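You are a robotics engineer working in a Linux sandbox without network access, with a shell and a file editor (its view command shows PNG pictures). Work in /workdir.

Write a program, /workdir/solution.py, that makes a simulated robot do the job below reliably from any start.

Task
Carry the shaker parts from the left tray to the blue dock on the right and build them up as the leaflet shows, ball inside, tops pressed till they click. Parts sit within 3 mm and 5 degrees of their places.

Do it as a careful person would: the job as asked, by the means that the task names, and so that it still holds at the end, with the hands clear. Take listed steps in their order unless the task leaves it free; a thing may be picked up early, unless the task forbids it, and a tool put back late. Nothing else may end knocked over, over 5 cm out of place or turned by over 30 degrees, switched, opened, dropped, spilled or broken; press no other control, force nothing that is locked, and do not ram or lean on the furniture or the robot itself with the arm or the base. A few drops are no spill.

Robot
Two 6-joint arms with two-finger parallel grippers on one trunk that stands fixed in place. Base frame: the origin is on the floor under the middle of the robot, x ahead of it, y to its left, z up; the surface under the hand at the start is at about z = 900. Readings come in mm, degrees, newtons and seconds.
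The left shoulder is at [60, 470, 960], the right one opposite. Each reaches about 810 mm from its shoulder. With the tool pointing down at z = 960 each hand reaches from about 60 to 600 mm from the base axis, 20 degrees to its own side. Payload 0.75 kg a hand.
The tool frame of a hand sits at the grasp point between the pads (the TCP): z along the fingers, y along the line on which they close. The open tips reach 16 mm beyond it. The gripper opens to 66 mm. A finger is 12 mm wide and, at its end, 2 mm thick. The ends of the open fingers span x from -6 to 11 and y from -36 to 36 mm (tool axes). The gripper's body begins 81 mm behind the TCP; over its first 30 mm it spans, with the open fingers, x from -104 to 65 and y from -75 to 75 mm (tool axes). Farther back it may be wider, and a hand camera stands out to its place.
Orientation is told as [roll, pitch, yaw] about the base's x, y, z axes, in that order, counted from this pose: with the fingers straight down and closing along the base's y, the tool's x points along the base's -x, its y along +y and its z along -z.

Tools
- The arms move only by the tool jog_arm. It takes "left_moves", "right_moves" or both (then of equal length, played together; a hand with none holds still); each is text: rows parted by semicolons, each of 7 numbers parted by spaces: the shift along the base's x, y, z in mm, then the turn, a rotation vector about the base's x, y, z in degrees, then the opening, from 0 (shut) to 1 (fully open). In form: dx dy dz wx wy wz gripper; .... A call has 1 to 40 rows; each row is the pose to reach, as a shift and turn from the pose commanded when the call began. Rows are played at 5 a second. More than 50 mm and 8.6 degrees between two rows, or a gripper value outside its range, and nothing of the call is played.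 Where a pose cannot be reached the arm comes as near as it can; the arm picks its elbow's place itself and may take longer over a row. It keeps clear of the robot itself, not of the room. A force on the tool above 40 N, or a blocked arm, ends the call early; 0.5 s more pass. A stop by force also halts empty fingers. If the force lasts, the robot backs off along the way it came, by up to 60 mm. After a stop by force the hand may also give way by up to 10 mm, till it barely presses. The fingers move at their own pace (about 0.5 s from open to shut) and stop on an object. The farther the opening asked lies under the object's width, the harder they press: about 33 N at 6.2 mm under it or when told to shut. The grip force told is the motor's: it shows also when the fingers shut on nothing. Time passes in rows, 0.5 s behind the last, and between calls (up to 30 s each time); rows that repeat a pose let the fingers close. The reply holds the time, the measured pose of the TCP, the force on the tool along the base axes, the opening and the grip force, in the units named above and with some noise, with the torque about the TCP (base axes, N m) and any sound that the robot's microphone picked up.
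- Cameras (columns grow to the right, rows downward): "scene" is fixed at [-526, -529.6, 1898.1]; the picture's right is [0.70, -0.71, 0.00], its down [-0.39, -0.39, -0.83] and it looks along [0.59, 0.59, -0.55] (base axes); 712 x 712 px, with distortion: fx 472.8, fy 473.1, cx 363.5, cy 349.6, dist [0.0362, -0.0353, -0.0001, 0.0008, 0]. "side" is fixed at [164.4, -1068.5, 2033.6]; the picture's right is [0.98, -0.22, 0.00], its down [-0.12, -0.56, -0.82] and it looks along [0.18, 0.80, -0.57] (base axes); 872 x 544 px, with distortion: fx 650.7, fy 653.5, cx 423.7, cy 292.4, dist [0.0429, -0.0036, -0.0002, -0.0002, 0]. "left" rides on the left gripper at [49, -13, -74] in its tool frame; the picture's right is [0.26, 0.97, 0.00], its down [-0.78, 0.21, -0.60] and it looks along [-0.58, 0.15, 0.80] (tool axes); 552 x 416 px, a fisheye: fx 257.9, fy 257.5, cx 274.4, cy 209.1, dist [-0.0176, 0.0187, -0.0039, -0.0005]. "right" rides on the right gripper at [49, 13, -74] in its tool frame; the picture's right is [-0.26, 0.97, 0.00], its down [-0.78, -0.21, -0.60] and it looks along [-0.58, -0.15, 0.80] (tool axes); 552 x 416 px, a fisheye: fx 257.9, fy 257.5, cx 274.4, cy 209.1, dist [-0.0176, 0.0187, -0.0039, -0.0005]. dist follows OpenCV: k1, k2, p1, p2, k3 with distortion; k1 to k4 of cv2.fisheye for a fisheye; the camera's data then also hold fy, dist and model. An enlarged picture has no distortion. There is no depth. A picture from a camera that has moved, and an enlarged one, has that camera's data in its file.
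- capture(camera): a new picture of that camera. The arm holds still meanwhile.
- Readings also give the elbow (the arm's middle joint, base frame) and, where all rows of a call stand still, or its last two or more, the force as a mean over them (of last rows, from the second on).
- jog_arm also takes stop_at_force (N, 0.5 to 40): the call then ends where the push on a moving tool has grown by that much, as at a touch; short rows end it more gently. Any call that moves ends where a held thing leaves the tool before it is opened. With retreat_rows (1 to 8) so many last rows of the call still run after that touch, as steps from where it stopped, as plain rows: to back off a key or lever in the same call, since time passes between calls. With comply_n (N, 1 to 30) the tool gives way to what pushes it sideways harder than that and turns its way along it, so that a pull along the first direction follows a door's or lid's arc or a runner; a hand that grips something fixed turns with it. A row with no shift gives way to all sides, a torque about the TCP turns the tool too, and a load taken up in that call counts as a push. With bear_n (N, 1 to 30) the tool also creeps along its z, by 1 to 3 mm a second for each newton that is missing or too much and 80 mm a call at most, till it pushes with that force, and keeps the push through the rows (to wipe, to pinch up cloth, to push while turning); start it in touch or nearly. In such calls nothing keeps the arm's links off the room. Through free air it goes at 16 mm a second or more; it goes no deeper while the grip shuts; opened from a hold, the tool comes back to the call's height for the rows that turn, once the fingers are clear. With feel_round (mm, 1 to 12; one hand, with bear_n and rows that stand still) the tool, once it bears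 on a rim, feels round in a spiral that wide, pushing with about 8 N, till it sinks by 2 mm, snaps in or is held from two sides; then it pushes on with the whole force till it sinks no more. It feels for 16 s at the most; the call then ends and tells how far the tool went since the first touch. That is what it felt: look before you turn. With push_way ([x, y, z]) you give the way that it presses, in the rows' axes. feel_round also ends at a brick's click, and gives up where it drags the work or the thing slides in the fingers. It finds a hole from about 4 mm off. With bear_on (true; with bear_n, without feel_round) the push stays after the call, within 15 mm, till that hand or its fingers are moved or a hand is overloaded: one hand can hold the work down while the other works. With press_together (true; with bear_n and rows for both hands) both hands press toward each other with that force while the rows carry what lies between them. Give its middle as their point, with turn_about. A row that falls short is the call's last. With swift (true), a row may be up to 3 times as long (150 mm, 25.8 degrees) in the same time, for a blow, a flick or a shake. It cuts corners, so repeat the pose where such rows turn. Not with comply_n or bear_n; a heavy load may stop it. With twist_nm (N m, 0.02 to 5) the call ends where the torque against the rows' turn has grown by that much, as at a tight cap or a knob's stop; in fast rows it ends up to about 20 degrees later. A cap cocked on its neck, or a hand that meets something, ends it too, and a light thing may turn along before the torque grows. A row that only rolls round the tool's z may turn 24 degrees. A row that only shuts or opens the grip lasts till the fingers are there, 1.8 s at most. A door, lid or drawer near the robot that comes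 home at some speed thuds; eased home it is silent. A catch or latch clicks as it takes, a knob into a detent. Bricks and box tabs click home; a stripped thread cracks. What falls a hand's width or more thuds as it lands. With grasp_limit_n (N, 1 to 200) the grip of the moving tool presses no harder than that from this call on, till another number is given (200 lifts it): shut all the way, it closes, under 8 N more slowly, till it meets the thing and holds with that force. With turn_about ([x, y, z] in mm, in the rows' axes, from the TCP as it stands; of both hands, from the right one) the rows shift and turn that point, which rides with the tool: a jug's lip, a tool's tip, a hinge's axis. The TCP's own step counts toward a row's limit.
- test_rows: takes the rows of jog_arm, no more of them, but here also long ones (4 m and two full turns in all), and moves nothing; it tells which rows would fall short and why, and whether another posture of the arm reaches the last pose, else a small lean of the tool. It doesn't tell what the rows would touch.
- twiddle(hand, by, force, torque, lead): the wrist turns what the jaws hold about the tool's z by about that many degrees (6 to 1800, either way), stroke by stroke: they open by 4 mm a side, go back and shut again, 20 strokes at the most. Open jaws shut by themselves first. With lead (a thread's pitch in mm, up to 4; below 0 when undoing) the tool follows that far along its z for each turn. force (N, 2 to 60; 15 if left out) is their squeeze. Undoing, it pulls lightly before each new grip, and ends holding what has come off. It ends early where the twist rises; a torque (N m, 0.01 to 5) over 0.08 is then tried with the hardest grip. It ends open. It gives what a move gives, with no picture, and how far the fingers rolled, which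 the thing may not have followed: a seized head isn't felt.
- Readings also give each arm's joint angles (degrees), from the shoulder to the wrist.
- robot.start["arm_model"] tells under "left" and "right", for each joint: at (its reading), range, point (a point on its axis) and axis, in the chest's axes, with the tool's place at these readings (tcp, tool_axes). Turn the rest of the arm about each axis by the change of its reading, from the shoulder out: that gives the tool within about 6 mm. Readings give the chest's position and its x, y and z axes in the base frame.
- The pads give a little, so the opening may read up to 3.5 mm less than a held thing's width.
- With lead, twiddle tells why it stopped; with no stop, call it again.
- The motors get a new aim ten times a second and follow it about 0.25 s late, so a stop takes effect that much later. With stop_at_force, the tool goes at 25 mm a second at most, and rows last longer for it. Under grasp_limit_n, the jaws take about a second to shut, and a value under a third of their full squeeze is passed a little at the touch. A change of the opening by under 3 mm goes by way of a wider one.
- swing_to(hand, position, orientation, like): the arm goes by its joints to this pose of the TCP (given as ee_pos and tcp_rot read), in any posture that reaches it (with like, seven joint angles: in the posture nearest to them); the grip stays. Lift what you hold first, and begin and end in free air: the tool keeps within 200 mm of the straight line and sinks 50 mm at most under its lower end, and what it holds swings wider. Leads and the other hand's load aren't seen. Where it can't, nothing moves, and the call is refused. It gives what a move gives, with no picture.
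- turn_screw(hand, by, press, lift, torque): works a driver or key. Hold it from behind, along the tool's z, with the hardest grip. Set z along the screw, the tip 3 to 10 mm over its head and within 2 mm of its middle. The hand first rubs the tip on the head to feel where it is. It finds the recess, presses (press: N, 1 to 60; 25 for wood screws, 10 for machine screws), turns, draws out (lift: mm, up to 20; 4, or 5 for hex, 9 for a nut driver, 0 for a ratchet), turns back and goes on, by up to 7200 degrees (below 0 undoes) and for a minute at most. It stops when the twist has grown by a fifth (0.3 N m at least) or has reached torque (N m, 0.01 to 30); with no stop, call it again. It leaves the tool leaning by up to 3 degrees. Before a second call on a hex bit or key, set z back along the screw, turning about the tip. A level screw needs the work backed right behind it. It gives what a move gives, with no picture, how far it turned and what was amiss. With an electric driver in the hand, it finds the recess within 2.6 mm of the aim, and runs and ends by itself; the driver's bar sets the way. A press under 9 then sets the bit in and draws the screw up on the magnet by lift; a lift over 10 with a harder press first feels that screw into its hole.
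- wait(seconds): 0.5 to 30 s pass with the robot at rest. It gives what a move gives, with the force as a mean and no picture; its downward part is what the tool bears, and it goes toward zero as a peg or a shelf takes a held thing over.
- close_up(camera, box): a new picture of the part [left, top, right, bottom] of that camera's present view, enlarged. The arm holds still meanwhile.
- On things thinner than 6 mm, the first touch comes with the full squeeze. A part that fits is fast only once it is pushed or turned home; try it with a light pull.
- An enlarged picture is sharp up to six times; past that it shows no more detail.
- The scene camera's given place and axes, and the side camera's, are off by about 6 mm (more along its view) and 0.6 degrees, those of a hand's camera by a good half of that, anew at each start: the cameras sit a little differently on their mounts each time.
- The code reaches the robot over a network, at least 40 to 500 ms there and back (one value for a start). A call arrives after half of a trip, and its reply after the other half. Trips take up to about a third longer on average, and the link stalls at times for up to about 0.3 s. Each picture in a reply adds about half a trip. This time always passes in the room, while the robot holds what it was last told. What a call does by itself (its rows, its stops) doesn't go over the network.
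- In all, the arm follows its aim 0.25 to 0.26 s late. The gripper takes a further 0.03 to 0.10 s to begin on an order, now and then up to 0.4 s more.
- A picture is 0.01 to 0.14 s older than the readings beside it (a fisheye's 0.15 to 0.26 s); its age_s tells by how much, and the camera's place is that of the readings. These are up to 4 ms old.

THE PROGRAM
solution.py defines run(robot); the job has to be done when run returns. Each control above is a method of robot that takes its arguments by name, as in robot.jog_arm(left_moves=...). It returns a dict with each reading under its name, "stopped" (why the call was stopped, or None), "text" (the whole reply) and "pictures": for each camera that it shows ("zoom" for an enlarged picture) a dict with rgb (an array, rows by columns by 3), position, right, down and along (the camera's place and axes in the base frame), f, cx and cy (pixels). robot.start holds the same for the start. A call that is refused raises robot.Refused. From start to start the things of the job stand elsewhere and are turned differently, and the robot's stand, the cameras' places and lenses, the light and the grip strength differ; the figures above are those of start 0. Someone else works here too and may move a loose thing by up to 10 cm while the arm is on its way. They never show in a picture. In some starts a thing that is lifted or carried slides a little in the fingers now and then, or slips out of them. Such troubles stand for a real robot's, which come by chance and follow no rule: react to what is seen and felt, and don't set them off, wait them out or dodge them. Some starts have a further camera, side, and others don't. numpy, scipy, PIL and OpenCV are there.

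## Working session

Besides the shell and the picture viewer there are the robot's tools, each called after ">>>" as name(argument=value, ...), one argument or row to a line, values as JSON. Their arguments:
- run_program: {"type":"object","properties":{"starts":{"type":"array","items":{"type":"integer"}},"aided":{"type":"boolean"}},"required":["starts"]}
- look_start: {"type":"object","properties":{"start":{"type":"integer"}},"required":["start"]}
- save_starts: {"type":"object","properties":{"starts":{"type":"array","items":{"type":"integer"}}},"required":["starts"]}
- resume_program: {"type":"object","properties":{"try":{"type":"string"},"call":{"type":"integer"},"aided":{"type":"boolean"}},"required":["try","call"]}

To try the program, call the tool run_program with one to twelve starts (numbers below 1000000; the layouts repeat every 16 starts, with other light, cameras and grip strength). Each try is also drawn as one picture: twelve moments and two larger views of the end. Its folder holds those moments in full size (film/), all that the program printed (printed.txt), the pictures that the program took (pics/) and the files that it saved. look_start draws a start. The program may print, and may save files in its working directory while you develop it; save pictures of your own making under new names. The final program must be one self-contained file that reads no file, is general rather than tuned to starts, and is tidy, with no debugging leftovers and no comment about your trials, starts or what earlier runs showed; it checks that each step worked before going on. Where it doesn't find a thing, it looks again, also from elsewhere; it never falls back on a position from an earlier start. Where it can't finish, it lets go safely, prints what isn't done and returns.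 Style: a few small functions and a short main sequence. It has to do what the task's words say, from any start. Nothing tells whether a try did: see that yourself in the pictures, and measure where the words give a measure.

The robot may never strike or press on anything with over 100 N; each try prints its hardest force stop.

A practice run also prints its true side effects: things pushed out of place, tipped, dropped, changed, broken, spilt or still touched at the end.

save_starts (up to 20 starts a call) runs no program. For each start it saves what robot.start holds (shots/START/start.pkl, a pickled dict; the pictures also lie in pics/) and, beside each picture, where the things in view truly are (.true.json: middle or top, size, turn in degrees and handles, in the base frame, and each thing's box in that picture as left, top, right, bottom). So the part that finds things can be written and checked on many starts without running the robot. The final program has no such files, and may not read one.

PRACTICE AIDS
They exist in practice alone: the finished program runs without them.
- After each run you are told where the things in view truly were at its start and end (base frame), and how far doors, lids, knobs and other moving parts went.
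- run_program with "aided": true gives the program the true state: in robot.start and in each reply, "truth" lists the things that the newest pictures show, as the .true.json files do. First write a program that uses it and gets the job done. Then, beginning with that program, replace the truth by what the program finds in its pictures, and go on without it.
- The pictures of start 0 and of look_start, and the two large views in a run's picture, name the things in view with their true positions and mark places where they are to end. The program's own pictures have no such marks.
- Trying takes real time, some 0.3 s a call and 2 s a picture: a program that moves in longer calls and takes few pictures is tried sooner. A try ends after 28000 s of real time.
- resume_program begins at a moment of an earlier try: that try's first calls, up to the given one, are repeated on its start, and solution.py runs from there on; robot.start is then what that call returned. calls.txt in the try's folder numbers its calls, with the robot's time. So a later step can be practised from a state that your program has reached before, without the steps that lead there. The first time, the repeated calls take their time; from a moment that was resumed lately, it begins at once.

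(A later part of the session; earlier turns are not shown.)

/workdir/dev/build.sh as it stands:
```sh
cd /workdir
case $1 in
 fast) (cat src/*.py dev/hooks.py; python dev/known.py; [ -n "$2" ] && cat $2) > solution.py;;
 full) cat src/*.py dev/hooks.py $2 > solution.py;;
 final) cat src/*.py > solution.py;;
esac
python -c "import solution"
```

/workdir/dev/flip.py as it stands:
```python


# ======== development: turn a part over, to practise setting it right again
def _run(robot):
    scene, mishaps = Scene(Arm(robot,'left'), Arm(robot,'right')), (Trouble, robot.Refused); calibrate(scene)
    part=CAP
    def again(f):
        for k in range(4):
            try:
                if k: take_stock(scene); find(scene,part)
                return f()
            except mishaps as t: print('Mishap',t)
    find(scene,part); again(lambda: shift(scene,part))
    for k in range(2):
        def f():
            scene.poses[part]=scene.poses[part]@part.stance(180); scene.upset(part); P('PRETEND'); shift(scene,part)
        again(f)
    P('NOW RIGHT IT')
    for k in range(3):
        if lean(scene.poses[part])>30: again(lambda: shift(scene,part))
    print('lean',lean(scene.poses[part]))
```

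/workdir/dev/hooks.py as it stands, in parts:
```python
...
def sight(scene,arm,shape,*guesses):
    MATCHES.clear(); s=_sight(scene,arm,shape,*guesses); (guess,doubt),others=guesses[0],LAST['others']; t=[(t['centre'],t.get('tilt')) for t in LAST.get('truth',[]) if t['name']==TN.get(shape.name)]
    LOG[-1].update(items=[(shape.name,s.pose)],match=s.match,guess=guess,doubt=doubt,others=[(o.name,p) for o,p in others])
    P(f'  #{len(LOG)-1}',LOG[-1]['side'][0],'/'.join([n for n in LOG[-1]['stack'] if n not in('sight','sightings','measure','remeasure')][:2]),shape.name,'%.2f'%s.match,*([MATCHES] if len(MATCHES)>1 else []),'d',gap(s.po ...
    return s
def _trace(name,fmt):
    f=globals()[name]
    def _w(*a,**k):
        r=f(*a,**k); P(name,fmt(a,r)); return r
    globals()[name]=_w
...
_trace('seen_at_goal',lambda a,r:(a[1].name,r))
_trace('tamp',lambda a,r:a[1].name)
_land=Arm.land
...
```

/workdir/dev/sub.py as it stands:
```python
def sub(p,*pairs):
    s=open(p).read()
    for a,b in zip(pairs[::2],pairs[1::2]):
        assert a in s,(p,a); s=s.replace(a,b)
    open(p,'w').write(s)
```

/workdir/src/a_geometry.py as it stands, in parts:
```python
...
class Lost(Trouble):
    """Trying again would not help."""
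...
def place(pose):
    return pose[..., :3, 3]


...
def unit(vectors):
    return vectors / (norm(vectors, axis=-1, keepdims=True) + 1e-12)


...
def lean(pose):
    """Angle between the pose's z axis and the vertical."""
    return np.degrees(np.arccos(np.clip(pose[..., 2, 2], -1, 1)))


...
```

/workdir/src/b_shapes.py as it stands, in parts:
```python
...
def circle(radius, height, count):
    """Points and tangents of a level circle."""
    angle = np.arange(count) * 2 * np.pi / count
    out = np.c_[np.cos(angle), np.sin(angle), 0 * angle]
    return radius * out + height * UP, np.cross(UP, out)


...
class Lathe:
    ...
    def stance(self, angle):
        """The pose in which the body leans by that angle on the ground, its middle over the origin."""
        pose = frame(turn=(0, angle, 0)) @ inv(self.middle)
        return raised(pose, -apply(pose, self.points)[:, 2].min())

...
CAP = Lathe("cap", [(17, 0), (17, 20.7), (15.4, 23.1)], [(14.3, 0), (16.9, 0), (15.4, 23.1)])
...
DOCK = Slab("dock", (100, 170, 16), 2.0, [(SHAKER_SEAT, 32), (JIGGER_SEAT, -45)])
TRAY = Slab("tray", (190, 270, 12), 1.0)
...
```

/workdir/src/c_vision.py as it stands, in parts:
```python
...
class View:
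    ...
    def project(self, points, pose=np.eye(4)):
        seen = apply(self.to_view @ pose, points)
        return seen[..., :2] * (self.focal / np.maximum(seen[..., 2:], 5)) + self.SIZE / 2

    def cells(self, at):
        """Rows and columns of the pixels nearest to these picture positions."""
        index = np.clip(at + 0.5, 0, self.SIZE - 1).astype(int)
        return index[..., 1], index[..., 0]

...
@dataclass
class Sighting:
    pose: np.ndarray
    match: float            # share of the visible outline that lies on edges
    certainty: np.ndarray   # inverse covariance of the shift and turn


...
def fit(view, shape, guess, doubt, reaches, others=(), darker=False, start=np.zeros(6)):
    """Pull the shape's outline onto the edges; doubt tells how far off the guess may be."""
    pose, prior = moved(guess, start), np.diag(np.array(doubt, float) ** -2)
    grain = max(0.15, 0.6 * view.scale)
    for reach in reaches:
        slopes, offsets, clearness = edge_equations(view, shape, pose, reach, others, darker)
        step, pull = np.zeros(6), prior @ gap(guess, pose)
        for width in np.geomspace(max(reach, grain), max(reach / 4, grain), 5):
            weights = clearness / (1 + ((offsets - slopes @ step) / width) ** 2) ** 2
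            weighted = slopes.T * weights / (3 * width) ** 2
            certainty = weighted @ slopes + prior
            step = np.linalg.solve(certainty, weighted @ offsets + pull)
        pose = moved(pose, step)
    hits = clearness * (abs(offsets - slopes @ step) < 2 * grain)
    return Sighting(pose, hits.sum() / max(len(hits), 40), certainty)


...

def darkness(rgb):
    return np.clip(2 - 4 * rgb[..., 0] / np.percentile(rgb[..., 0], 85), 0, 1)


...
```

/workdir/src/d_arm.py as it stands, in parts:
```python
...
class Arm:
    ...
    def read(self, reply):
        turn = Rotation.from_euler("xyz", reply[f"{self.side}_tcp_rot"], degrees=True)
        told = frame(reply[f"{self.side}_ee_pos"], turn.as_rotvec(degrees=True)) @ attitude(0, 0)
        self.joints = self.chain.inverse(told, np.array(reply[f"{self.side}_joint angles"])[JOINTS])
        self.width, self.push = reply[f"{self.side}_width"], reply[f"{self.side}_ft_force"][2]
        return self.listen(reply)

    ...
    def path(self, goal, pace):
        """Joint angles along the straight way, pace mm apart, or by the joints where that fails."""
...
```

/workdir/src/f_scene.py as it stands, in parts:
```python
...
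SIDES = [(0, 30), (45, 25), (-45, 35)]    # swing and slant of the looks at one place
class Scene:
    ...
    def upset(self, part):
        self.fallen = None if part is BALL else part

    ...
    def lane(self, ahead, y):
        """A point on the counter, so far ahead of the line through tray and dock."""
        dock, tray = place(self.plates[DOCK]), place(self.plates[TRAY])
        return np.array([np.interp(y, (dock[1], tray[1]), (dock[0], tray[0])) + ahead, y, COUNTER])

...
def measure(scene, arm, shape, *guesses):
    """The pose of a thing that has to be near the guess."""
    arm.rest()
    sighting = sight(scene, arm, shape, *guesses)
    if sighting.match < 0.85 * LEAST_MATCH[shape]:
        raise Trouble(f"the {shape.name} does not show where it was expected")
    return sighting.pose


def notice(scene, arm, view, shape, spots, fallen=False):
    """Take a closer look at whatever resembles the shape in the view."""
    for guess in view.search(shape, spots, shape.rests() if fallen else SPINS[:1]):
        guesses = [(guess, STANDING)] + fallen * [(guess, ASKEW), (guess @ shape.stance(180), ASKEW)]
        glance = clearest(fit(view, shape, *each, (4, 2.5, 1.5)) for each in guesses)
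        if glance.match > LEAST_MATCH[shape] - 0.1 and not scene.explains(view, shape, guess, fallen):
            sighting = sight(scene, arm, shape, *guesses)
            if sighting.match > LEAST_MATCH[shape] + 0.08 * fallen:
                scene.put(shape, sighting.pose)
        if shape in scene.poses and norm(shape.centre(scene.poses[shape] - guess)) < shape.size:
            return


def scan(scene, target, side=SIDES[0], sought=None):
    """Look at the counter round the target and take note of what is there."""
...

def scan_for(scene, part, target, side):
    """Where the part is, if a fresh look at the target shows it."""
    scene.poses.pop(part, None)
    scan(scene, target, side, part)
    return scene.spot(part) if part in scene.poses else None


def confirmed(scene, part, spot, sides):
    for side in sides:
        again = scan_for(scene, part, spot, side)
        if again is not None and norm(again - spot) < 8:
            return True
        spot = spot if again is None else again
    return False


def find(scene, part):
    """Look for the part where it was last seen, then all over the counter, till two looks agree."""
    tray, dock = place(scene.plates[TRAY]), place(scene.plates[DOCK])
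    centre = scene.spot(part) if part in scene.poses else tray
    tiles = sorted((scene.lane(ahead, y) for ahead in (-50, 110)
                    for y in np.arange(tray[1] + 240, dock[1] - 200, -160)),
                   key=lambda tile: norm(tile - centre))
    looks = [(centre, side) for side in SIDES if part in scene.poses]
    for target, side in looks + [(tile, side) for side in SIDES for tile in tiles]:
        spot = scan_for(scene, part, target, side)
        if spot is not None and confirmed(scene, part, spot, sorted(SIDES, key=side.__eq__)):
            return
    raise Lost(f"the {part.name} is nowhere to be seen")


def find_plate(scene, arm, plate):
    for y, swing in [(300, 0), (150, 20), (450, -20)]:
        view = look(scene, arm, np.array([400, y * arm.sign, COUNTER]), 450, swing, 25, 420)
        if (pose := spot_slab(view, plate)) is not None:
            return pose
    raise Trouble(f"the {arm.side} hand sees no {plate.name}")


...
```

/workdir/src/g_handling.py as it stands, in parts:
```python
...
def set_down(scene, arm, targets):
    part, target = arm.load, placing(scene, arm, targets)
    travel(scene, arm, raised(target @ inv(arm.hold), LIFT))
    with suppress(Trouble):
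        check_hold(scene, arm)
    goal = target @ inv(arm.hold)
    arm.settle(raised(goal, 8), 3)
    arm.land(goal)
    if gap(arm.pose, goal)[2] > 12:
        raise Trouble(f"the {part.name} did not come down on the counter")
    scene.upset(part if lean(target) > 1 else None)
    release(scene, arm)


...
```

```bash
cd /workdir && python - <<'E'
import sys; sys.path.insert(0,'dev')
from sub import sub
sub('src/c_vision.py','''class Sighting:
    pose: np.ndarray
''','''class Sighting:
    view: View
    pose: np.ndarray
''','return Sighting(pose, hits','return Sighting(view, pose, hits',
'''def darkness(rgb):''','''def orient_cap(sighting):
    """The cap has one outline either way round; its open end shows as a bright rim round a hollow."""
    view, pose = sighting.view, sighting.pose
    facing = unit(place(inv(pose @ CAP.middle) @ view.pose))[2]
    rings = np.array([circle(radius, CAP.height * (facing > 0), 48)[0] for radius in (15.7, 11.5)])
    rim, hollow = view.tone[view.cells(view.project(rings, pose))].sum(-1)
    if abs(facing) < 0.25:
        sighting.match = 0
    elif (np.median(rim / hollow) > 1.05) == (facing > 0):
        sighting.pose = pose @ CAP.stance(180)


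def darkness(rgb):''')
sub('src/f_scene.py','''            sighting = sight(scene, arm, shape, *guesses)
            if sighting.match > LEAST''','''            sighting = sight(scene, arm, shape, *guesses)
            if fallen and shape is CAP:
                orient_cap(sighting)
            if sighting.match > LEAST''')
sub('dev/hooks.py',"_trace('tamp'","_trace('orient_cap',lambda a,r:(a[0].match,a[0].pose[:3,2]))\n_trace('tamp'")
E
bash dev/build.sh fast dev/flip.py
```

```text
(no output)
```

>>> run_program(
  starts=[14,15,2,7],
  aided=true,
)

```text
start 14: the program ran to its end; ended at 300 s after 182 calls; force stops 0; side effects: none; picture: runs/023_start14/film.png
truly, at the start (base frame, mm): shaker tin middle [386.0, 380.0, 957.0], turned -172.0 degrees; chilling ball middle [554.0, 337.0, 916.0], turned -53.0 degrees; copper jigger middle [472.0, 89.0, 935.0], turned -81.0 degrees; strainer top middle [382.0, 235.0, 930.0], turned -104.0 degrees; shaker cap middle [541.0, 183.0, 911.0], turned -36.0 degrees; shaker dock middle [420.0, -370.0, 920.0], turned -90.0 degrees; drying tray middle [403.0, 289.0, 906.0], turned -90.0 degrees; plastic cup middle [400.0, 510.0, 944.0], turned -90.0 degrees; plastic cup middle [510.0, 510.0, 944.0], turned 10.0 degrees; plastic cup middle [360.0, 610.0, 944.0], turned 60.0 degrees; lane five send button middle [629.0, -494.0, 902.0], slid to -0.0 (shut 0.0, open 2.0); sponge middle [370.0, -810.0, 916.0]; plastic cup middle [470.0, 600.0, 944.0], turned -40.0 degrees
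truly, at the end (base frame, mm): shaker tin middle [386.0, 380.0, 957.0], turned -172.0 degrees; chilling ball middle [554.0, 337.0, 916.0], turned -53.0 degrees; copper jigger middle [472.0, 89.0, 935.0], turned -81.0 degrees; strainer top middle [382.0, 235.0, 930.0], turned -104.0 degrees; shaker cap middle [366.0, 36.0, 911.0], turned 53.0 degrees; drying tray middle [403.0, 289.0, 906.0], turned -90.0 degrees; lane three send button middle [607.0, -30.0, 902.0], slid to -0.0 (shut 0.0, open 2.0); plastic cup middle [400.0, 510.0, 944.0], turned -90.0 degrees; lane two send button middle [621.0, 202.0, 902.0], slid to -0.0 (shut 0.0, open 2.0); plastic cup middle [360.0, 610.0, 944.0], turned 60.0 degrees; plastic cup middle [510.0, 510.0, 944.0], turned 10.0 degrees; plastic cup middle [470.0, 600.0, 944.0], turned -40.0 degrees; lane four send button middle [611.0, -261.0, 902.0], slid to -0.0 (shut 0.0, open 2.0); shaker dock middle [420.0, -370.0, 920.0], turned -90.0 degrees; tall glass middle [400.0, 740.0, 975.0], turned -90.0 degrees
truly, parts that move: lane five send button slides from 0 (shut) to 2 (open) mm: -0 at the start, -0 to -0 on the way, -0 at the end; lane one send button slides from 0 (shut) to 2 (open) mm: -0 at the start, -0 to -0 on the way, -0 at the end; lane two send button slides from 0 (shut) to 2 (open) mm: -0 at the start, -0 to -0 on the way, -0 at the end; lane three send button slides from 0 (shut) to 2 (open) mm: -0 at the start, -0 to -0 on the way, -0 at the end; lane four send button slides from 0 (shut) to 2 (open) mm: -0 at the start, -0 to -0 on the way, -0 at the end
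lean 0.03711153227200141

start 15: the program ran to its end; ended at 548 s after 321 calls; force stops 0; side effects: none; picture: runs/023_start15/film.png
truly, at the start (base frame, mm): shaker tin middle [343.0, 303.0, 957.0], turned -156.0 degrees; chilling ball middle [470.0, 307.0, 920.0], turned -164.0 degrees; copper jigger middle [562.0, 233.0, 935.0], turned -171.0 degrees; strainer top middle [370.0, 145.0, 930.0], turned -90.0 degrees; shaker cap middle [325.0, 24.0, 911.0], turned -3.0 degrees; drying tray middle [405.0, 235.0, 906.0], turned -90.0 degrees; plastic cup middle [400.0, 460.0, 944.0], turned -90.0 degrees; plastic cup middle [510.0, 460.0, 944.0], turned 10.0 degrees; plastic cup middle [360.0, 560.0, 944.0], turned 60.0 degrees; plastic cup middle [470.0, 550.0, 944.0], turned -40.0 degrees; lane two send button middle [621.0, 152.0, 902.0], slid to -0.0 (shut 0.0, open 2.0); lane three send button middle [607.0, -80.0, 902.0], slid to -0.0 (shut 0.0, open 2.0); lane one send button middle [650.0, 386.0, 902.0], slid to -0.0 (shut 0.0, open 2.0); shaker dock middle [420.0, -420.0, 920.0], turned -90.0 degrees
truly, at the end (base frame, mm): shaker tin middle [343.0, 303.0, 957.0], turned -156.0 degrees; chilling ball middle [470.0, 307.0, 920.0], turned -164.0 degrees; copper jigger middle [562.0, 233.0, 935.0], turned -171.0 degrees; strainer top middle [370.0, 145.0, 930.0], turned -90.0 degrees; shaker cap middle [383.0, -50.0, 911.0], turned 1.0 degrees; plastic cup middle [400.0, 460.0, 944.0], turned -90.0 degrees; plastic cup middle [360.0, 560.0, 944.0], turned 60.0 degrees; lane three send button middle [607.0, -80.0, 902.0], slid to -0.0 (shut 0.0, open 2.0); plastic cup middle [470.0, 550.0, 944.0], turned -40.0 degrees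; shaker dock middle [420.0, -420.0, 920.0], turned -90.0 degrees; plastic cup middle [510.0, 460.0, 944.0], turned 10.0 degrees; tall glass middle [400.0, 690.0, 975.0], turned -90.0 degrees; lane four send button middle [611.0, -312.0, 902.0], slid to -0.0 (shut 0.0, open 2.0); drying tray middle [405.0, 235.0, 906.0], turned -90.0 degrees; leaflet middle [750.0, -204.0, 1033.0], turned -86.0 degrees; lid middle [580.0, 700.0, 1129.0], turned -70.0 degrees
truly, parts that move: lane two send button slides from 0 (shut) to 2 (open) mm: -0 at the start, -0 to -0 on the way, -0 at the end; lane three send button slides from 0 (shut) to 2 (open) mm: -0 at the start, -0 to -0 on the way, -0 at the end; lane one send button slides from 0 (shut) to 2 (open) mm: -0 at the start, -0 to -0 on the way, -0 at the end; lane four send button slides from 0 (shut) to 2 (open) mm: -0 at the start, -0 to -0 on the way, -0 at the end; lane five send button slides from 0 (shut) to 2 (open) mm: -0 at the start, -0 to -0 on the way, -0 at the end
Mishap the cap does not show where it was expected
lean 0.03915412414677147

start 2: the program ran to its end; ended at 655 s after 336 calls; force stops 0; side effects: none; picture: runs/023_start2/film.png
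truly, at the start (base frame, mm): shaker tin middle [421.0, 320.0, 957.0], turned -156.0 degrees; chilling ball middle [514.0, 359.0, 916.0], turned 33.0 degrees; copper jigger middle [301.0, 334.0, 939.0], turned 41.0 degrees; strainer top middle [407.0, 167.0, 926.0], turned 40.0 degrees; shaker cap middle [240.0, 415.0, 911.0], turned -57.0 degrees; plastic cup middle [350.0, 610.0, 944.0], turned -90.0 degrees; drying tray middle [355.0, 385.0, 906.0], turned -90.0 degrees; plastic cup middle [460.0, 610.0, 944.0], turned 10.0 degrees; plastic cup middle [310.0, 710.0, 944.0], turned 60.0 degrees; plastic cup middle [420.0, 700.0, 944.0], turned -40.0 degrees; shaker dock middle [370.0, -270.0, 920.0], turned -90.0 degrees; sponge middle [320.0, -710.0, 916.0]; lane one send button middle [600.0, 537.0, 902.0], slid to -0.0 (shut 0.0, open 2.0); lane two send button middle [571.0, 302.0, 902.0], slid to -0.0 (shut 0.0, open 2.0); jigger middle [550.0, 730.0, 944.0], turned -90.0 degrees; lane five send button middle [579.0, -394.0, 902.0], slid to -0.0 (shut 0.0, open 2.0)
truly, at the end (base frame, mm): shaker tin middle [421.0, 320.0, 957.0], turned -156.0 degrees; chilling ball middle [514.0, 359.0, 916.0], turned 33.0 degrees; copper jigger middle [301.0, 334.0, 939.0], turned 41.0 degrees; strainer top middle [407.0, 167.0, 926.0], turned 40.0 degrees; shaker cap middle [327.0, 62.0, 911.0], turned 101.0 degrees; shaker dock middle [370.0, -270.0, 920.0], turned -90.0 degrees; sponge middle [320.0, -710.0, 916.0]; lane three send button middle [557.0, 70.0, 902.0], slid to -0.0 (shut 0.0, open 2.0); lane five send button middle [579.0, -394.0, 902.0], slid to -0.0 (shut 0.0, open 2.0); drying tray middle [355.0, 385.0, 906.0], turned -90.0 degrees
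truly, parts that move: lane one send button slides from 0 (shut) to 2 (open) mm: -0 at the start, -0 to -0 on the way, -0 at the end; lane two send button slides from 0 (shut) to 2 (open) mm: -0 at the start, -0 to -0 on the way, -0 at the end; lane five send button slides from 0 (shut) to 2 (open) mm: -0 at the start, -0 to -0 on the way, -0 at the end; lane three send button slides from 0 (shut) to 2 (open) mm: -0 at the start, -0 to -0 on the way, -0 at the end; lane four send button slides from 0 (shut) to 2 (open) mm: -0 at the start, -0 to -0 on the way, -0 at the end
Mishap the cap does not show where it was expected
lean 0.03276578904114767

start 7: the program ran to its end; ended at 332 s after 193 calls; force stops 0; side effects: none; picture: runs/023_start7/film.png
truly, at the start (base frame, mm): shaker tin middle [442.0, 135.0, 957.0], turned 178.0 degrees; chilling ball middle [566.0, 285.0, 916.0], turned -116.0 degrees; copper jigger middle [379.0, 320.0, 939.0], turned -178.0 degrees; strainer top middle [355.0, 150.0, 930.0], turned -91.0 degrees; shaker cap middle [532.0, 179.0, 911.0], turned 161.0 degrees; drying tray middle [392.0, 240.0, 906.0], turned -91.0 degrees; shaker dock middle [420.0, -420.0, 920.0], turned -90.0 degrees; plastic cup middle [400.0, 460.0, 944.0], turned -90.0 degrees; plastic cup middle [510.0, 460.0, 944.0], turned 10.0 degrees; plastic cup middle [360.0, 560.0, 944.0], turned 60.0 degrees; lane two send button middle [621.0, 152.0, 902.0], slid to -0.0 (shut 0.0, open 2.0); lane five send button middle [629.0, -544.0, 902.0], slid to -0.0 (shut 0.0, open 2.0); plastic cup middle [470.0, 550.0, 944.0], turned -40.0 degrees; lane four send button middle [611.0, -311.0, 902.0], slid to -0.0 (shut 0.0, open 2.0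)
truly, at the end (base frame, mm): 
truly, parts that move: lane two send button slides from 0 (shut) to 2 (open) mm: -0 at the start, -0 to -0 on the way, -0 at the end; lane five send button slides from 0 (shut) to 2 (open) mm: -0 at the start, -0 to -0 on the way, -0 at the end; lane four send button slides from 0 (shut) to 2 (open) mm: -0 at the start, -0 to -0 on the way, -0 at the end; lane one send button slides from 0 (shut) to 2 (open) mm: -0 at the start, -0 to -0 on the way, -0 at the end; lane three send button slides from 0 (shut) to 2 (open) mm: -0 at the start, -0 to -0 on the way, -0 at the end
lean 0.061508225285769866
```

```bash
cd /workdir && for s in 14 15 2 7; do echo == $s; grep -A300 PRETEND runs/023_start$s/out.txt | grep "notice/scan cap.*\] d\|orient\|PRE\|NOW\|PRINT\|placing\|HEARD\|shift/.* cap\|^.* pick " | sed 's/ d \[[^]]*\]//; s/notice.scan //; s/\.0\b//g; s/np.float64//' | tr -s ' ' | cut -c1-120; done
```

```text
== 14
[74] PRETEND
[98] pick ('left', 'cap', 'tilt 40 width 32.6')
[98] placing lean 90 tilt 50
[125] #31 l cap 0.51 [0.31, 0.51, 0.35] at [232. -35. 917.] lean 92 ([376, 32, 917], 90)
[125] orient_cap (0, array([-1. , 0.01, -0.04]))
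[126] #32 l cap 0.80 [0.59, 0.8, 0.56] at [374.5 29.2 917.6] lean 89.9 ([376, 32, 917], 90)
[126] orient_cap ((0.7996178931025477), array([-0.01, 1. , 0. ]))
[131] #35 l cap 0.84 [0.84, 0.86, 0.81] at [375.8 29.3 917.5] lean 90.1 ([376, 32, 917], 90)
[131] orient_cap (0, array([ 0., 1., -0.]))
[132] #36 l cap 0.58 [0.29, 0.58, 0.4] at [253.7 142.6 917.5] lean 84 ([376, 32, 917], 90)
[132] orient_cap (0, array([ 0.99, -0.01, 0.1 ]))
[137] #39 l cap 0.78 [0.49, 0.78, 0.51] at [374.1 28.9 917.9] lean 89.6 ([376, 32, 917], 90)
[137] orient_cap ((0.7805414489992921), array([-0.01, 1. , 0.01]))
[137] PRETEND
[161] pick ('right', 'cap', 'tilt 50 width 33.3')
[161] placing lean 0 tilt 38
[182] #46 r shift/f cap 0.98 at [363.9 30.5 911.7] lean 0 ([366, 36, 911], 180)
[182] NOW RIGHT IT
[182] PRINT lean 0.03711153227200141
== 15
[61] PRETEND
[70] PRINT Mishap the cap does not show where it was expected
[84] #19 r cap 0.72 [0.72, 0.76, 0.63] at [462.9 -47.1 911.2] lean 0 ([461, -49, 911], 0)
[84] orient_cap ((0.7156262418258824), array([-0., -0., 1.]))
[89] #22 r cap 0.85 [0.6, 0.64, 0.85] at [462.3 -46.9 911.2] lean 1.5 ([461, -49, 911], 0)
[89] orient_cap ((0.8510130527716939), array([-0.02, -0.02, 1. ]))
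[89] PRETEND
[110] pick ('left', 'cap', 'tilt 41 width 32.6')
[110] placing lean 90 tilt 50
[137] #31 r cap 0.79 [0.65, 0.78, 0.79] at [367.6 -49.3 917.8] lean 86.4 ([366, -51, 917], 90)
[137] orient_cap ((0.7852640778620644), array([-0.58, -0.81, -0.06]))
[141] #33 r cap 0.78 [0.71, 0.78, 0.67] at [367.7 -47.9 914.6] lean 88.9 ([366, -51, 917], 90)
[141] orient_cap ((0.7790617100131564), array([0.59, 0.81, 0.02]))
[141] PRETEND
[164] pick ('right', 'cap', 'tilt 26 width 32.9')
[164] placing lean 28 tilt 36
[187] #43 r cap 0.86 [0.86, 0.9, 0.8] at [375.5 -56.2 911.5] lean 0 ([374, -58, 911], 180)
[187] orient_cap ((0.8648216880234875), array([-0., -0., -1.]))
[193] #47 r cap 0.94 [0.94, 0.92, 0.82] at [375.2 -55.4 911.3] lean 0.1 ([374, -58, 911], 180)
[193] orient_cap ((0.936227617790065), array([ 0., -0., -1.]))
[193] NOW RIGHT IT
[218] pick ('left', 'cap', 'tilt 40 width 32.7')
[218] placing lean 90 tilt 57
[252] #55 r cap 0.40 [0.4, 0.41, 0.35] at [362.3 -60.9 911.5] lean 0 ([369, -54, 917], 90)
[252] orient_cap ((0.399322232525476), array([ 0., -0., 1.]))
[253] #56 r cap 0.56 [0.16, 0.56, 0.35] at [245.4 51. 916.5] lean 94.6 ([369, -54, 917], 90)
[253] orient_cap (0, array([-1. , -0. , -0.08]))
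[254] #57 r cap 0.55 [0.19, 0.55, 0.33] at [282.1 67. 918.3] lean 83 ([369, -54, 917], 90)
[254] orient_cap (0, array([0.99, 0. , 0.12]))
[255] #58 r cap 0.56 [0.14, 0.56, 0.56] at [263.2 77.7 915.7] lean 97.8 ([369, -54, 917], 90)
[255] orient_cap (0, array([-0.99, -0.01, -0.14]))
[259] #60 r cap 0.60 [0.2, 0.6, 0.37] at [ 261.8 -107.1 917. ] lean 89.8 ([369, -54, 917], 90)
[259] orient_cap (0, array([0.67, 0.74, 0. ]))
[260] #61 r cap 0.55 [0.36, 0.55, 0.44] at [323.3 117.4 921.4] lean 96.9 ([369, -54, 917], 90)
[260] orient_cap (0, array([ 0.99, 0.01, -0.12]))
[261] #62 r cap 0.81 [0.55, 0.81, 0.54] at [370. -52.8 917.8] lean 89.9 ([369, -54, 917], 90)
[261] orient_cap ((0.8083171030981483), array([-0.51, -0.86, 0. ]))
[265] #64 r cap 0.57 [0.15, 0.57, 0.35] at [246.8 50.3 916.9] lean 94.5 ([369, -54, 917], 90)
[265] orient_cap (0, array([-1. , -0.01, -0.08]))
[269] #66 r cap 0.81 [0.81, 0.82, 0.59] at [370.7 -53.3 917.5] lean 90 ([369, -54, 917], 90)
[269] orient_cap ((0.8149477920244173), array([-0.51, -0.86, 0. ]))
[292] pick ('right', 'cap', 'tilt 30 width 32.8')
[292] placing lean 28 tilt 32
[316] #76 r cap 0.91 [0.91, 0.9, 0.74] at [384.6 -49.1 911.5] lean 0 ([383, -50, 911], 0)
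[316] orient_cap ((0.9120820429945418), array([-0., -0., 1.]))
[321] #79 r cap 0.92 [0.92, 0.97, 0.72] at [384.1 -48.6 911.5] lean 0 ([383, -50, 911], 0)
[321] orient_cap ((0.9191220603491321), array([-0., -0., 1.]))
[321] PRINT lean 0.03915412414677147
== 2
[55] PRETEND
[63] PRINT Mishap the cap does not show where it was expected
[78] #24 r cap 0.87 [0.87, 0.88, 0.66] at [267.5 6.1 911.5] lean 0.1 ([273, 6, 911], 0)
[78] orient_cap ((0.8676284116906877), array([-0., -0., 1.]))
[85] #28 l cap 0.89 [0.89, 0.9, 0.65] at [268.3 8.6 911.3] lean 0 ([273, 6, 911], 0)
[85] orient_cap ((0.8877975691201272), array([0., 0., 1.]))
[85] PRETEND
[107] pick ('left', 'cap', 'tilt 40 width 32.5')
[107] placing lean 90 tilt 50
[133] #37 r cap 0.71 [0.57, 0.63, 0.71] at [187.1 -17.4 916.9] lean 93.2 ([317, -52, 917], 90)
[133] orient_cap (0, array([ 1. , -0.01, -0.06]))
[134] #38 r cap 0.71 [0.71, 0.73, 0.73] at [310.8 -52.4 917.2] lean 90 ([317, -52, 917], 90)
[134] orient_cap ((0.709583133954399), array([ 0.43, 0.9 , -0. ]))
[139] #41 r cap 0.73 [0.59, 0.72, 0.73] at [310.6 -51.4 914.7] lean 89.3 ([317, -52, 917], 90)
[139] orient_cap ((0.7337272203970581), array([0.43, 0.9 , 0.01]))
[139] PRETEND
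[163] pick ('right', 'cap', 'tilt 26 width 32.5')
[163] placing lean 28 tilt 37
[187] #52 r cap 0.90 [0.8, 0.9, 0.82] at [316.3 -9.6 910.3] lean 0.9 ([321, -10, 911], 180)
[187] orient_cap ((0.8987676842258235), array([-0. , -0.02, -1. ]))
[192] #55 r cap 0.92 [0.92, 0.95, 0.79] at [315.2 -9.8 911.5] lean 0 ([321, -10, 911], 180)
[192] orient_cap ((0.9215267166763008), array([-0., -0., -1.]))
[192] NOW RIGHT IT
[216] pick ('left', 'cap', 'tilt 40 width 32.9')
[216] placing lean 90 tilt 53
[245] #64 r cap 0.77 [0.52, 0.7, 0.77] at [191.3 12.3 914.1] lean 93.4 ([304, -10, 917], 90)
[245] orient_cap (0, array([ 1. , -0. , -0.06]))
[246] #65 r cap 0.73 [0.44, 0.68, 0.73] at [191.6 51.7 916.9] lean 93.4 ([304, -10, 917], 90)
[246] orient_cap (0, array([ 1. , -0.01, -0.06]))
[247] #66 r cap 0.42 [0.42, 0.48, 0.38] at [293.3 -18.1 911.6] lean 0 ([304, -10, 917], 90)
[247] orient_cap ((0.42131155461552555), array([-0., 0., 1.]))
[248] #67 r cap 0.59 [0.36, 0.59, 0.39] at [199.4 105.6 917.8] lean 92.1 ([304, -10, 917], 90)
[248] orient_cap (0, array([-1. , 0.01, -0.04]))
[249] #68 r cap 0.60 [0.41, 0.6, 0.4] at [199.5 133.2 918.4] lean 92.1 ([304, -10, 917], 90)
[249] orient_cap (0, array([-1. , 0.01, -0.04]))
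[250] #69 r cap 0.57 [0.38, 0.57, 0.34] at [221.8 -23.5 917.9] lean 87.9 ([304, -10, 917], 90)
[250] orient_cap (0, array([ 1. , -0.01, 0.04]))
[251] #70 r cap 0.56 [0.29, 0.56, 0.35] at [222.6 117.9 917.6] lean 87.9 ([304, -10, 917], 90)
[251] orient_cap (0, array([ 1. , -0.01, 0.04]))
[252] #71 r cap 0.56 [0.26, 0.56, 0.33] at [227.1 80. 917.6] lean 87 ([304, -10, 917], 90)
[252] orient_cap (0, array([ 1. , -0.01, 0.05]))
[253] #72 r cap 0.56 [0.3, 0.56, 0.34] at [226.1 -65.8 917.6] lean 87 ([304, -10, 917], 90)
[253] orient_cap (0, array([ 1. , -0. , 0.05]))
[254] #73 r cap 0.56 [0.28, 0.56, 0.35] at [221.8 1.7 917.3] lean 87.9 ([304, -10, 917], 90)
[254] orient_cap (0, array([ 1. , -0.01, 0.04]))
[255] #74 r cap 0.55 [0.29, 0.55, 0.34] at [ 225.9 -108.4 917.6] lean 87 ([304, -10, 917], 90)
[255] orient_cap (0, array([ 1. , -0.01, 0.05]))
[256] #75 r cap 0.56 [0.34, 0.56, 0.34] at [221.9 29.5 917.5] lean 87.9 ([304, -10, 917], 90)
[256] orient_cap (0, array([ 1. , -0.01, 0.04]))
[257] #76 r cap 0.55 [0.19, 0.55, 0.33] at [168.1 26.6 917.6] lean 86.5 ([304, -10, 917], 90)
[257] orient_cap (0, array([-1. , 0. , 0.06]))
[258] #77 r cap 0.56 [0.21, 0.56, 0.34] at [168.3 63.7 917.7] lean 86.5 ([304, -10, 917], 90)
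[258] orient_cap (0, array([-1. , 0.01, 0.06]))
[262] #79 r cap 0.77 [0.45, 0.77, 0.53] at [298.3 -10. 917.4] lean 89.9 ([304, -10, 917], 90)
[262] orient_cap ((0.7718803400961638), array([-0.35, -0.94, 0. ]))
[268] #83 r cap 0.72 [0.46, 0.72, 0.69] at [187.8 48.9 916.3] lean 92 ([304, -10, 917], 90)
[268] orient_cap (0, array([ 1. , -0.01, -0.03]))
[269] #84 r cap 0.59 [0.22, 0.59, 0.41] at [188.1 83. 917.3] lean 92 ([304, -10, 917], 90)
[269] orient_cap (0, array([ 1. , -0.01, -0.03]))
[270] #85 r cap 0.41 [0.41, 0.42, 0.37] at [293. -17.8 911.5] lean 0 ([304, -10, 917], 90)
[270] orient_cap ((0.41481296993959016), array([0., 0., 1.]))
[271] #86 r cap 0.70 [0.39, 0.48, 0.7] at [203.2 9.9 915.6] lean 95.1 ([304, -10, 917], 90)
[271] orient_cap (0, array([-1. , 0.01, -0.09]))
[272] #87 r cap 0.67 [0.39, 0.67, 0.46] at [162.4 -89.5 917.5] lean 87.8 ([304, -10, 917], 90)
[272] orient_cap (0, array([-1. , 0.01, 0.04]))
[273] #88 r cap 0.38 [0.27, 0.38, 0.32] at [190.3 -56.4 911.7] lean 4.6 ([304, -10, 917], 90)
[273] orient_cap ((0.37518409780476286), array([-0.07, 0.04, 1. ]))
[274] #89 r cap 0.56 [0.21, 0.56, 0.34] at [164.1 2.2 917.4] lean 88.1 ([304, -10, 917], 90)
[274] orient_cap (0, array([-1. , 0. , 0.03]))
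[275] #90 r cap 0.56 [0.33, 0.56, 0.34] at [162.3 -47. 917.5] lean 87.8 ([304, -10, 917], 90)
[275] orient_cap (0, array([-1. , 0.01, 0.04]))
[276] #91 r cap 0.57 [0.27, 0.57, 0.35] at [207.8 110.9 916.1] lean 95.9 ([304, -10, 917], 90)
[276] orient_cap (0, array([-0.99, 0.01, -0.1 ]))
[277] #92 r cap 0.54 [0.38, 0.54, 0.33] at [164.5 32. 917.4] lean 88.1 ([304, -10, 917], 90)
[277] orient_cap (0, array([-1. , 0.01, 0.03]))
[278] #93 r cap 0.56 [0.22, 0.56, 0.34] at [226.3 37.7 918.1] lean 84.9 ([304, -10, 917], 90)
[278] orient_cap (0, array([ 1. , -0.01, 0.09]))
[279] #94 r cap 0.56 [0.25, 0.56, 0.34] at [164.8 71.1 917.5] lean 88.1 ([304, -10, 917], 90)
[279] orient_cap (0, array([-1. , 0.01, 0.03]))
[280] #95 r cap 0.57 [0.27, 0.57, 0.33] at [219.2 78.2 917.9] lean 86.1 ([304, -10, 917], 90)
[280] orient_cap (0, array([ 1. , -0.01, 0.07]))
[281] #96 r cap 0.56 [0.31, 0.56, 0.34] at [218.7 -30. 917.5] lean 86.1 ([304, -10, 917], 90)
[281] orient_cap (0, array([ 1. , -0.01, 0.07]))
[282] #97 r cap 0.56 [0.34, 0.56, 0.34] at [225.4 -72.5 918. ] lean 84.8 ([304, -10, 917], 90)
[282] orient_cap (0, array([ 1. , -0.01, 0.09]))
[286] #99 r cap 0.79 [0.79, 0.8, 0.6] at [298.6 -9.9 917.1] lean 90 ([304, -10, 917], 90)
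[286] orient_cap ((0.7880929502045262), array([-0.37, -0.93, 0. ]))
[308] pick ('right', 'cap', 'tilt 25 width 32.7')
[308] placing lean 28 tilt 37
[331] #108 l cap 0.84 [0.84, 0.9, 0.72] at [322.9 63.2 911.4] lean 0 ([327, 62, 911], 0)
[331] orient_cap ((0.8420778699484858), array([-0., 0., 1.]))
[336] #111 l cap 0.90 [0.9, 0.96, 0.63] at [322.7 63.9 911.5] lean 0 ([327, 62, 911], 0)
[336] orient_cap ((0.9013839587504343), array([-0., 0., 1.]))
[336] PRINT lean 0.03276578904114767
== 7
[75] PRETEND
[99] pick ('right', 'cap', 'tilt 50 width 33.1')
[99] placing lean 90 tilt 36
[117] #32 r cap 0.78 [0.78, 0.76, 0.84] at [369.9 -44.1 917.2] lean 90 ([361, -45, 917], 90)
[117] orient_cap (0, array([ 0.64, -0.76, -0. ]))
[118] #33 r cap 0.57 [0.18, 0.57, 0.36] at [252.9 43.9 917.4] lean 94.7 ([361, -45, 917], 90)
[118] orient_cap (0, array([-1. , -0.01, -0.08]))
[119] #34 r cap 0.61 [0.19, 0.61, 0.52] at [265.4 102.1 916.1] lean 97.1 ([361, -45, 917], 90)
[119] orient_cap (0, array([-0.99, -0.01, -0.12]))
[120] #35 r cap 0.56 [0.28, 0.56, 0.34] at [252.7 71.6 916.1] lean 94.7 ([361, -45, 917], 90)
[120] orient_cap (0, array([-1. , -0.01, -0.08]))
[121] #36 r cap 0.36 [0.36, 0.4, 0.29] at [ 228.8 -113. 917. ] lean 90 ([361, -45, 917], 90)
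[121] orient_cap (0, array([-1. , -0.02, 0. ]))
[126] #39 r cap 0.80 [0.44, 0.75, 0.8] at [368.8 -42.1 915.3] lean 89.1 ([361, -45, 917], 90)
[126] orient_cap ((0.8032822907145506), array([-0.65, 0.76, 0.02]))
[131] #42 r cap 0.90 [0.71, 0.81, 0.9] at [369.6 -44.5 918.4] lean 89.8 ([361, -45, 917], 90)
[131] orient_cap (0, array([-0.65, 0.76, 0. ]))
[132] #43 r cap 0.56 [0.21, 0.56, 0.35] at [256.2 51.2 917. ] lean 94.4 ([361, -45, 917], 90)
[132] orient_cap (0, array([-1. , -0.01, -0.08]))
[133] #44 r cap 0.61 [0.25, 0.61, 0.44] at [267.2 -19.6 914.3] lean 96.2 ([361, -45, 917], 90)
[133] orient_cap (0, array([-0.99, -0.01, -0.11]))
[134] #45 r cap 0.56 [0.22, 0.42, 0.56] at [ 258.2 -113. 916.3] lean 94.4 ([361, -45, 917], 90)
[134] orient_cap (0, array([-1. , -0.01, -0.08]))
[135] #46 r cap 0.63 [0.23, 0.63, 0.56] at [265.3 107.1 917.7] lean 96.3 ([361, -45, 917], 90)
[135] orient_cap (0, array([-0.99, -0.01, -0.11]))
[136] #47 r cap 0.43 [0.43, 0.45, 0.32] at [ 231.2 -106.9 917. ] lean 90 ([361, -45, 917], 90)
[136] orient_cap (0, array([-1. , -0.07, 0. ]))
[137] #48 r cap 0.57 [0.19, 0.57, 0.34] at [289. 66.4 917.1] lean 83.7 ([361, -45, 917], 90)
[137] orient_cap (0, array([0.99, 0.01, 0.11]))
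[138] #49 r cap 0.69 [0.4, 0.69, 0.66] at [309. 112.2 923.4] lean 82.2 ([361, -45, 917], 90)
[138] orient_cap (0, array([ 0.99, -0.03, 0.13]))
[139] #50 r cap 0.57 [0.22, 0.57, 0.38] at [485.8 125.5 920.7] lean 93.3 ([361, -45, 917], 90)
[139] orient_cap (0, array([ 0.77, -0.64, -0.06]))
[140] #51 r cap 0.56 [0.13, 0.56, 0.34] at [289.2 40.8 918.3] lean 83.7 ([361, -45, 917], 90)
[140] orient_cap (0, array([0.99, 0.01, 0.11]))
[144] #53 r cap 0.56 [0.27, 0.56, 0.35] at [ 241.1 -102. 917.1] lean 89.6 ([361, -45, 917], 90)
[144] orient_cap (0, array([0.66, 0.75, 0.01]))
[148] #55 r cap 0.81 [0.73, 0.81, 0.68] at [368.6 -41.6 915.5] lean 89.1 ([361, -45, 917], 90)
[148] orient_cap ((0.8070342477939004), array([-0.65, 0.76, 0.02]))
[148] PRETEND
[169] pick ('right', 'cap', 'tilt 41 width 32.8')
[169] placing lean 0 tilt 51
[193] #62 r shift/f cap 0.81 at [364.8 -51.1 911.7] lean 0.1
[193] NOW RIGHT IT
[193] PRINT lean 0.061508225285769866
```

```bash
cd /workdir && python - <<'E'
import sys,re; sys.path.insert(0,'dev')
from sub import sub
s=open('src/f_scene.py').read()
a=s.index('def scan_for('); b=s.index('def find_plate(')
s=s[:a]+'''def scan_for(scene, part, target, side):
    """Whether a fresh look at the target shows the part."""
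    scene.poses.pop(part, None)
    scan(scene, target, side, part)
    return part in scene.poses


def confirmed(scene, part, first_side):
    """Whether another look shows the part in the same pose."""
    pose, spot = scene.poses[part], scene.spot(part)
    for side in sorted(SIDES, key=lambda side: side == first_side):
        if scan_for(scene, part, spot, side):
            if norm(place(scene.poses[part] - pose)) < 8:
                return True
            pose, spot = scene.poses[part], scene.spot(part)
    return False


def find(scene, part):
    """Look for the part where it was last seen, then all over the counter, till two looks agree."""
    tray, dock = place(scene.plates[TRAY]), place(scene.plates[DOCK])
    centre = scene.spot(part) if part in scene.poses else tray
    nearby = [(centre, side) for side in SIDES if part in scene.poses]
    tiles = sorted((scene.lane(ahead, y) for ahead in (-50, 110)
                    for y in np.arange(tray[1] + 240, dock[1] - 200, -160)),
                   key=lambda tile: norm(tile - centre))
    for sweep in SIDES:
        for target, side in nearby + [(tile, sweep) for tile in tiles]:
            if scan_for(scene, part, target, side) and confirmed(scene, part, side):
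                return
        scene.upset(part)
    raise Lost(f"the {part.name} is nowhere to be seen")


'''+s[b:]
open('src/f_scene.py','w').write(s)
sub('src/f_scene.py','LEAST_MATCH[shape] + 0.08 * fallen','LEAST_MATCH[shape] + 0.08 * (lean(sighting.pose) > 1)')
sub('src/g_handling.py','''    scene.upset(part if lean(target) > 1 else None)
''','''    if lean(target) > 1:
        scene.upset(part)
''')
sub('dev/hooks.py',"_trace('orient_cap',lambda a,r:(a[0].match,a[0].pose[:3,2]))\n","")
E
bash dev/build.sh full
```

```text
(no output)
```

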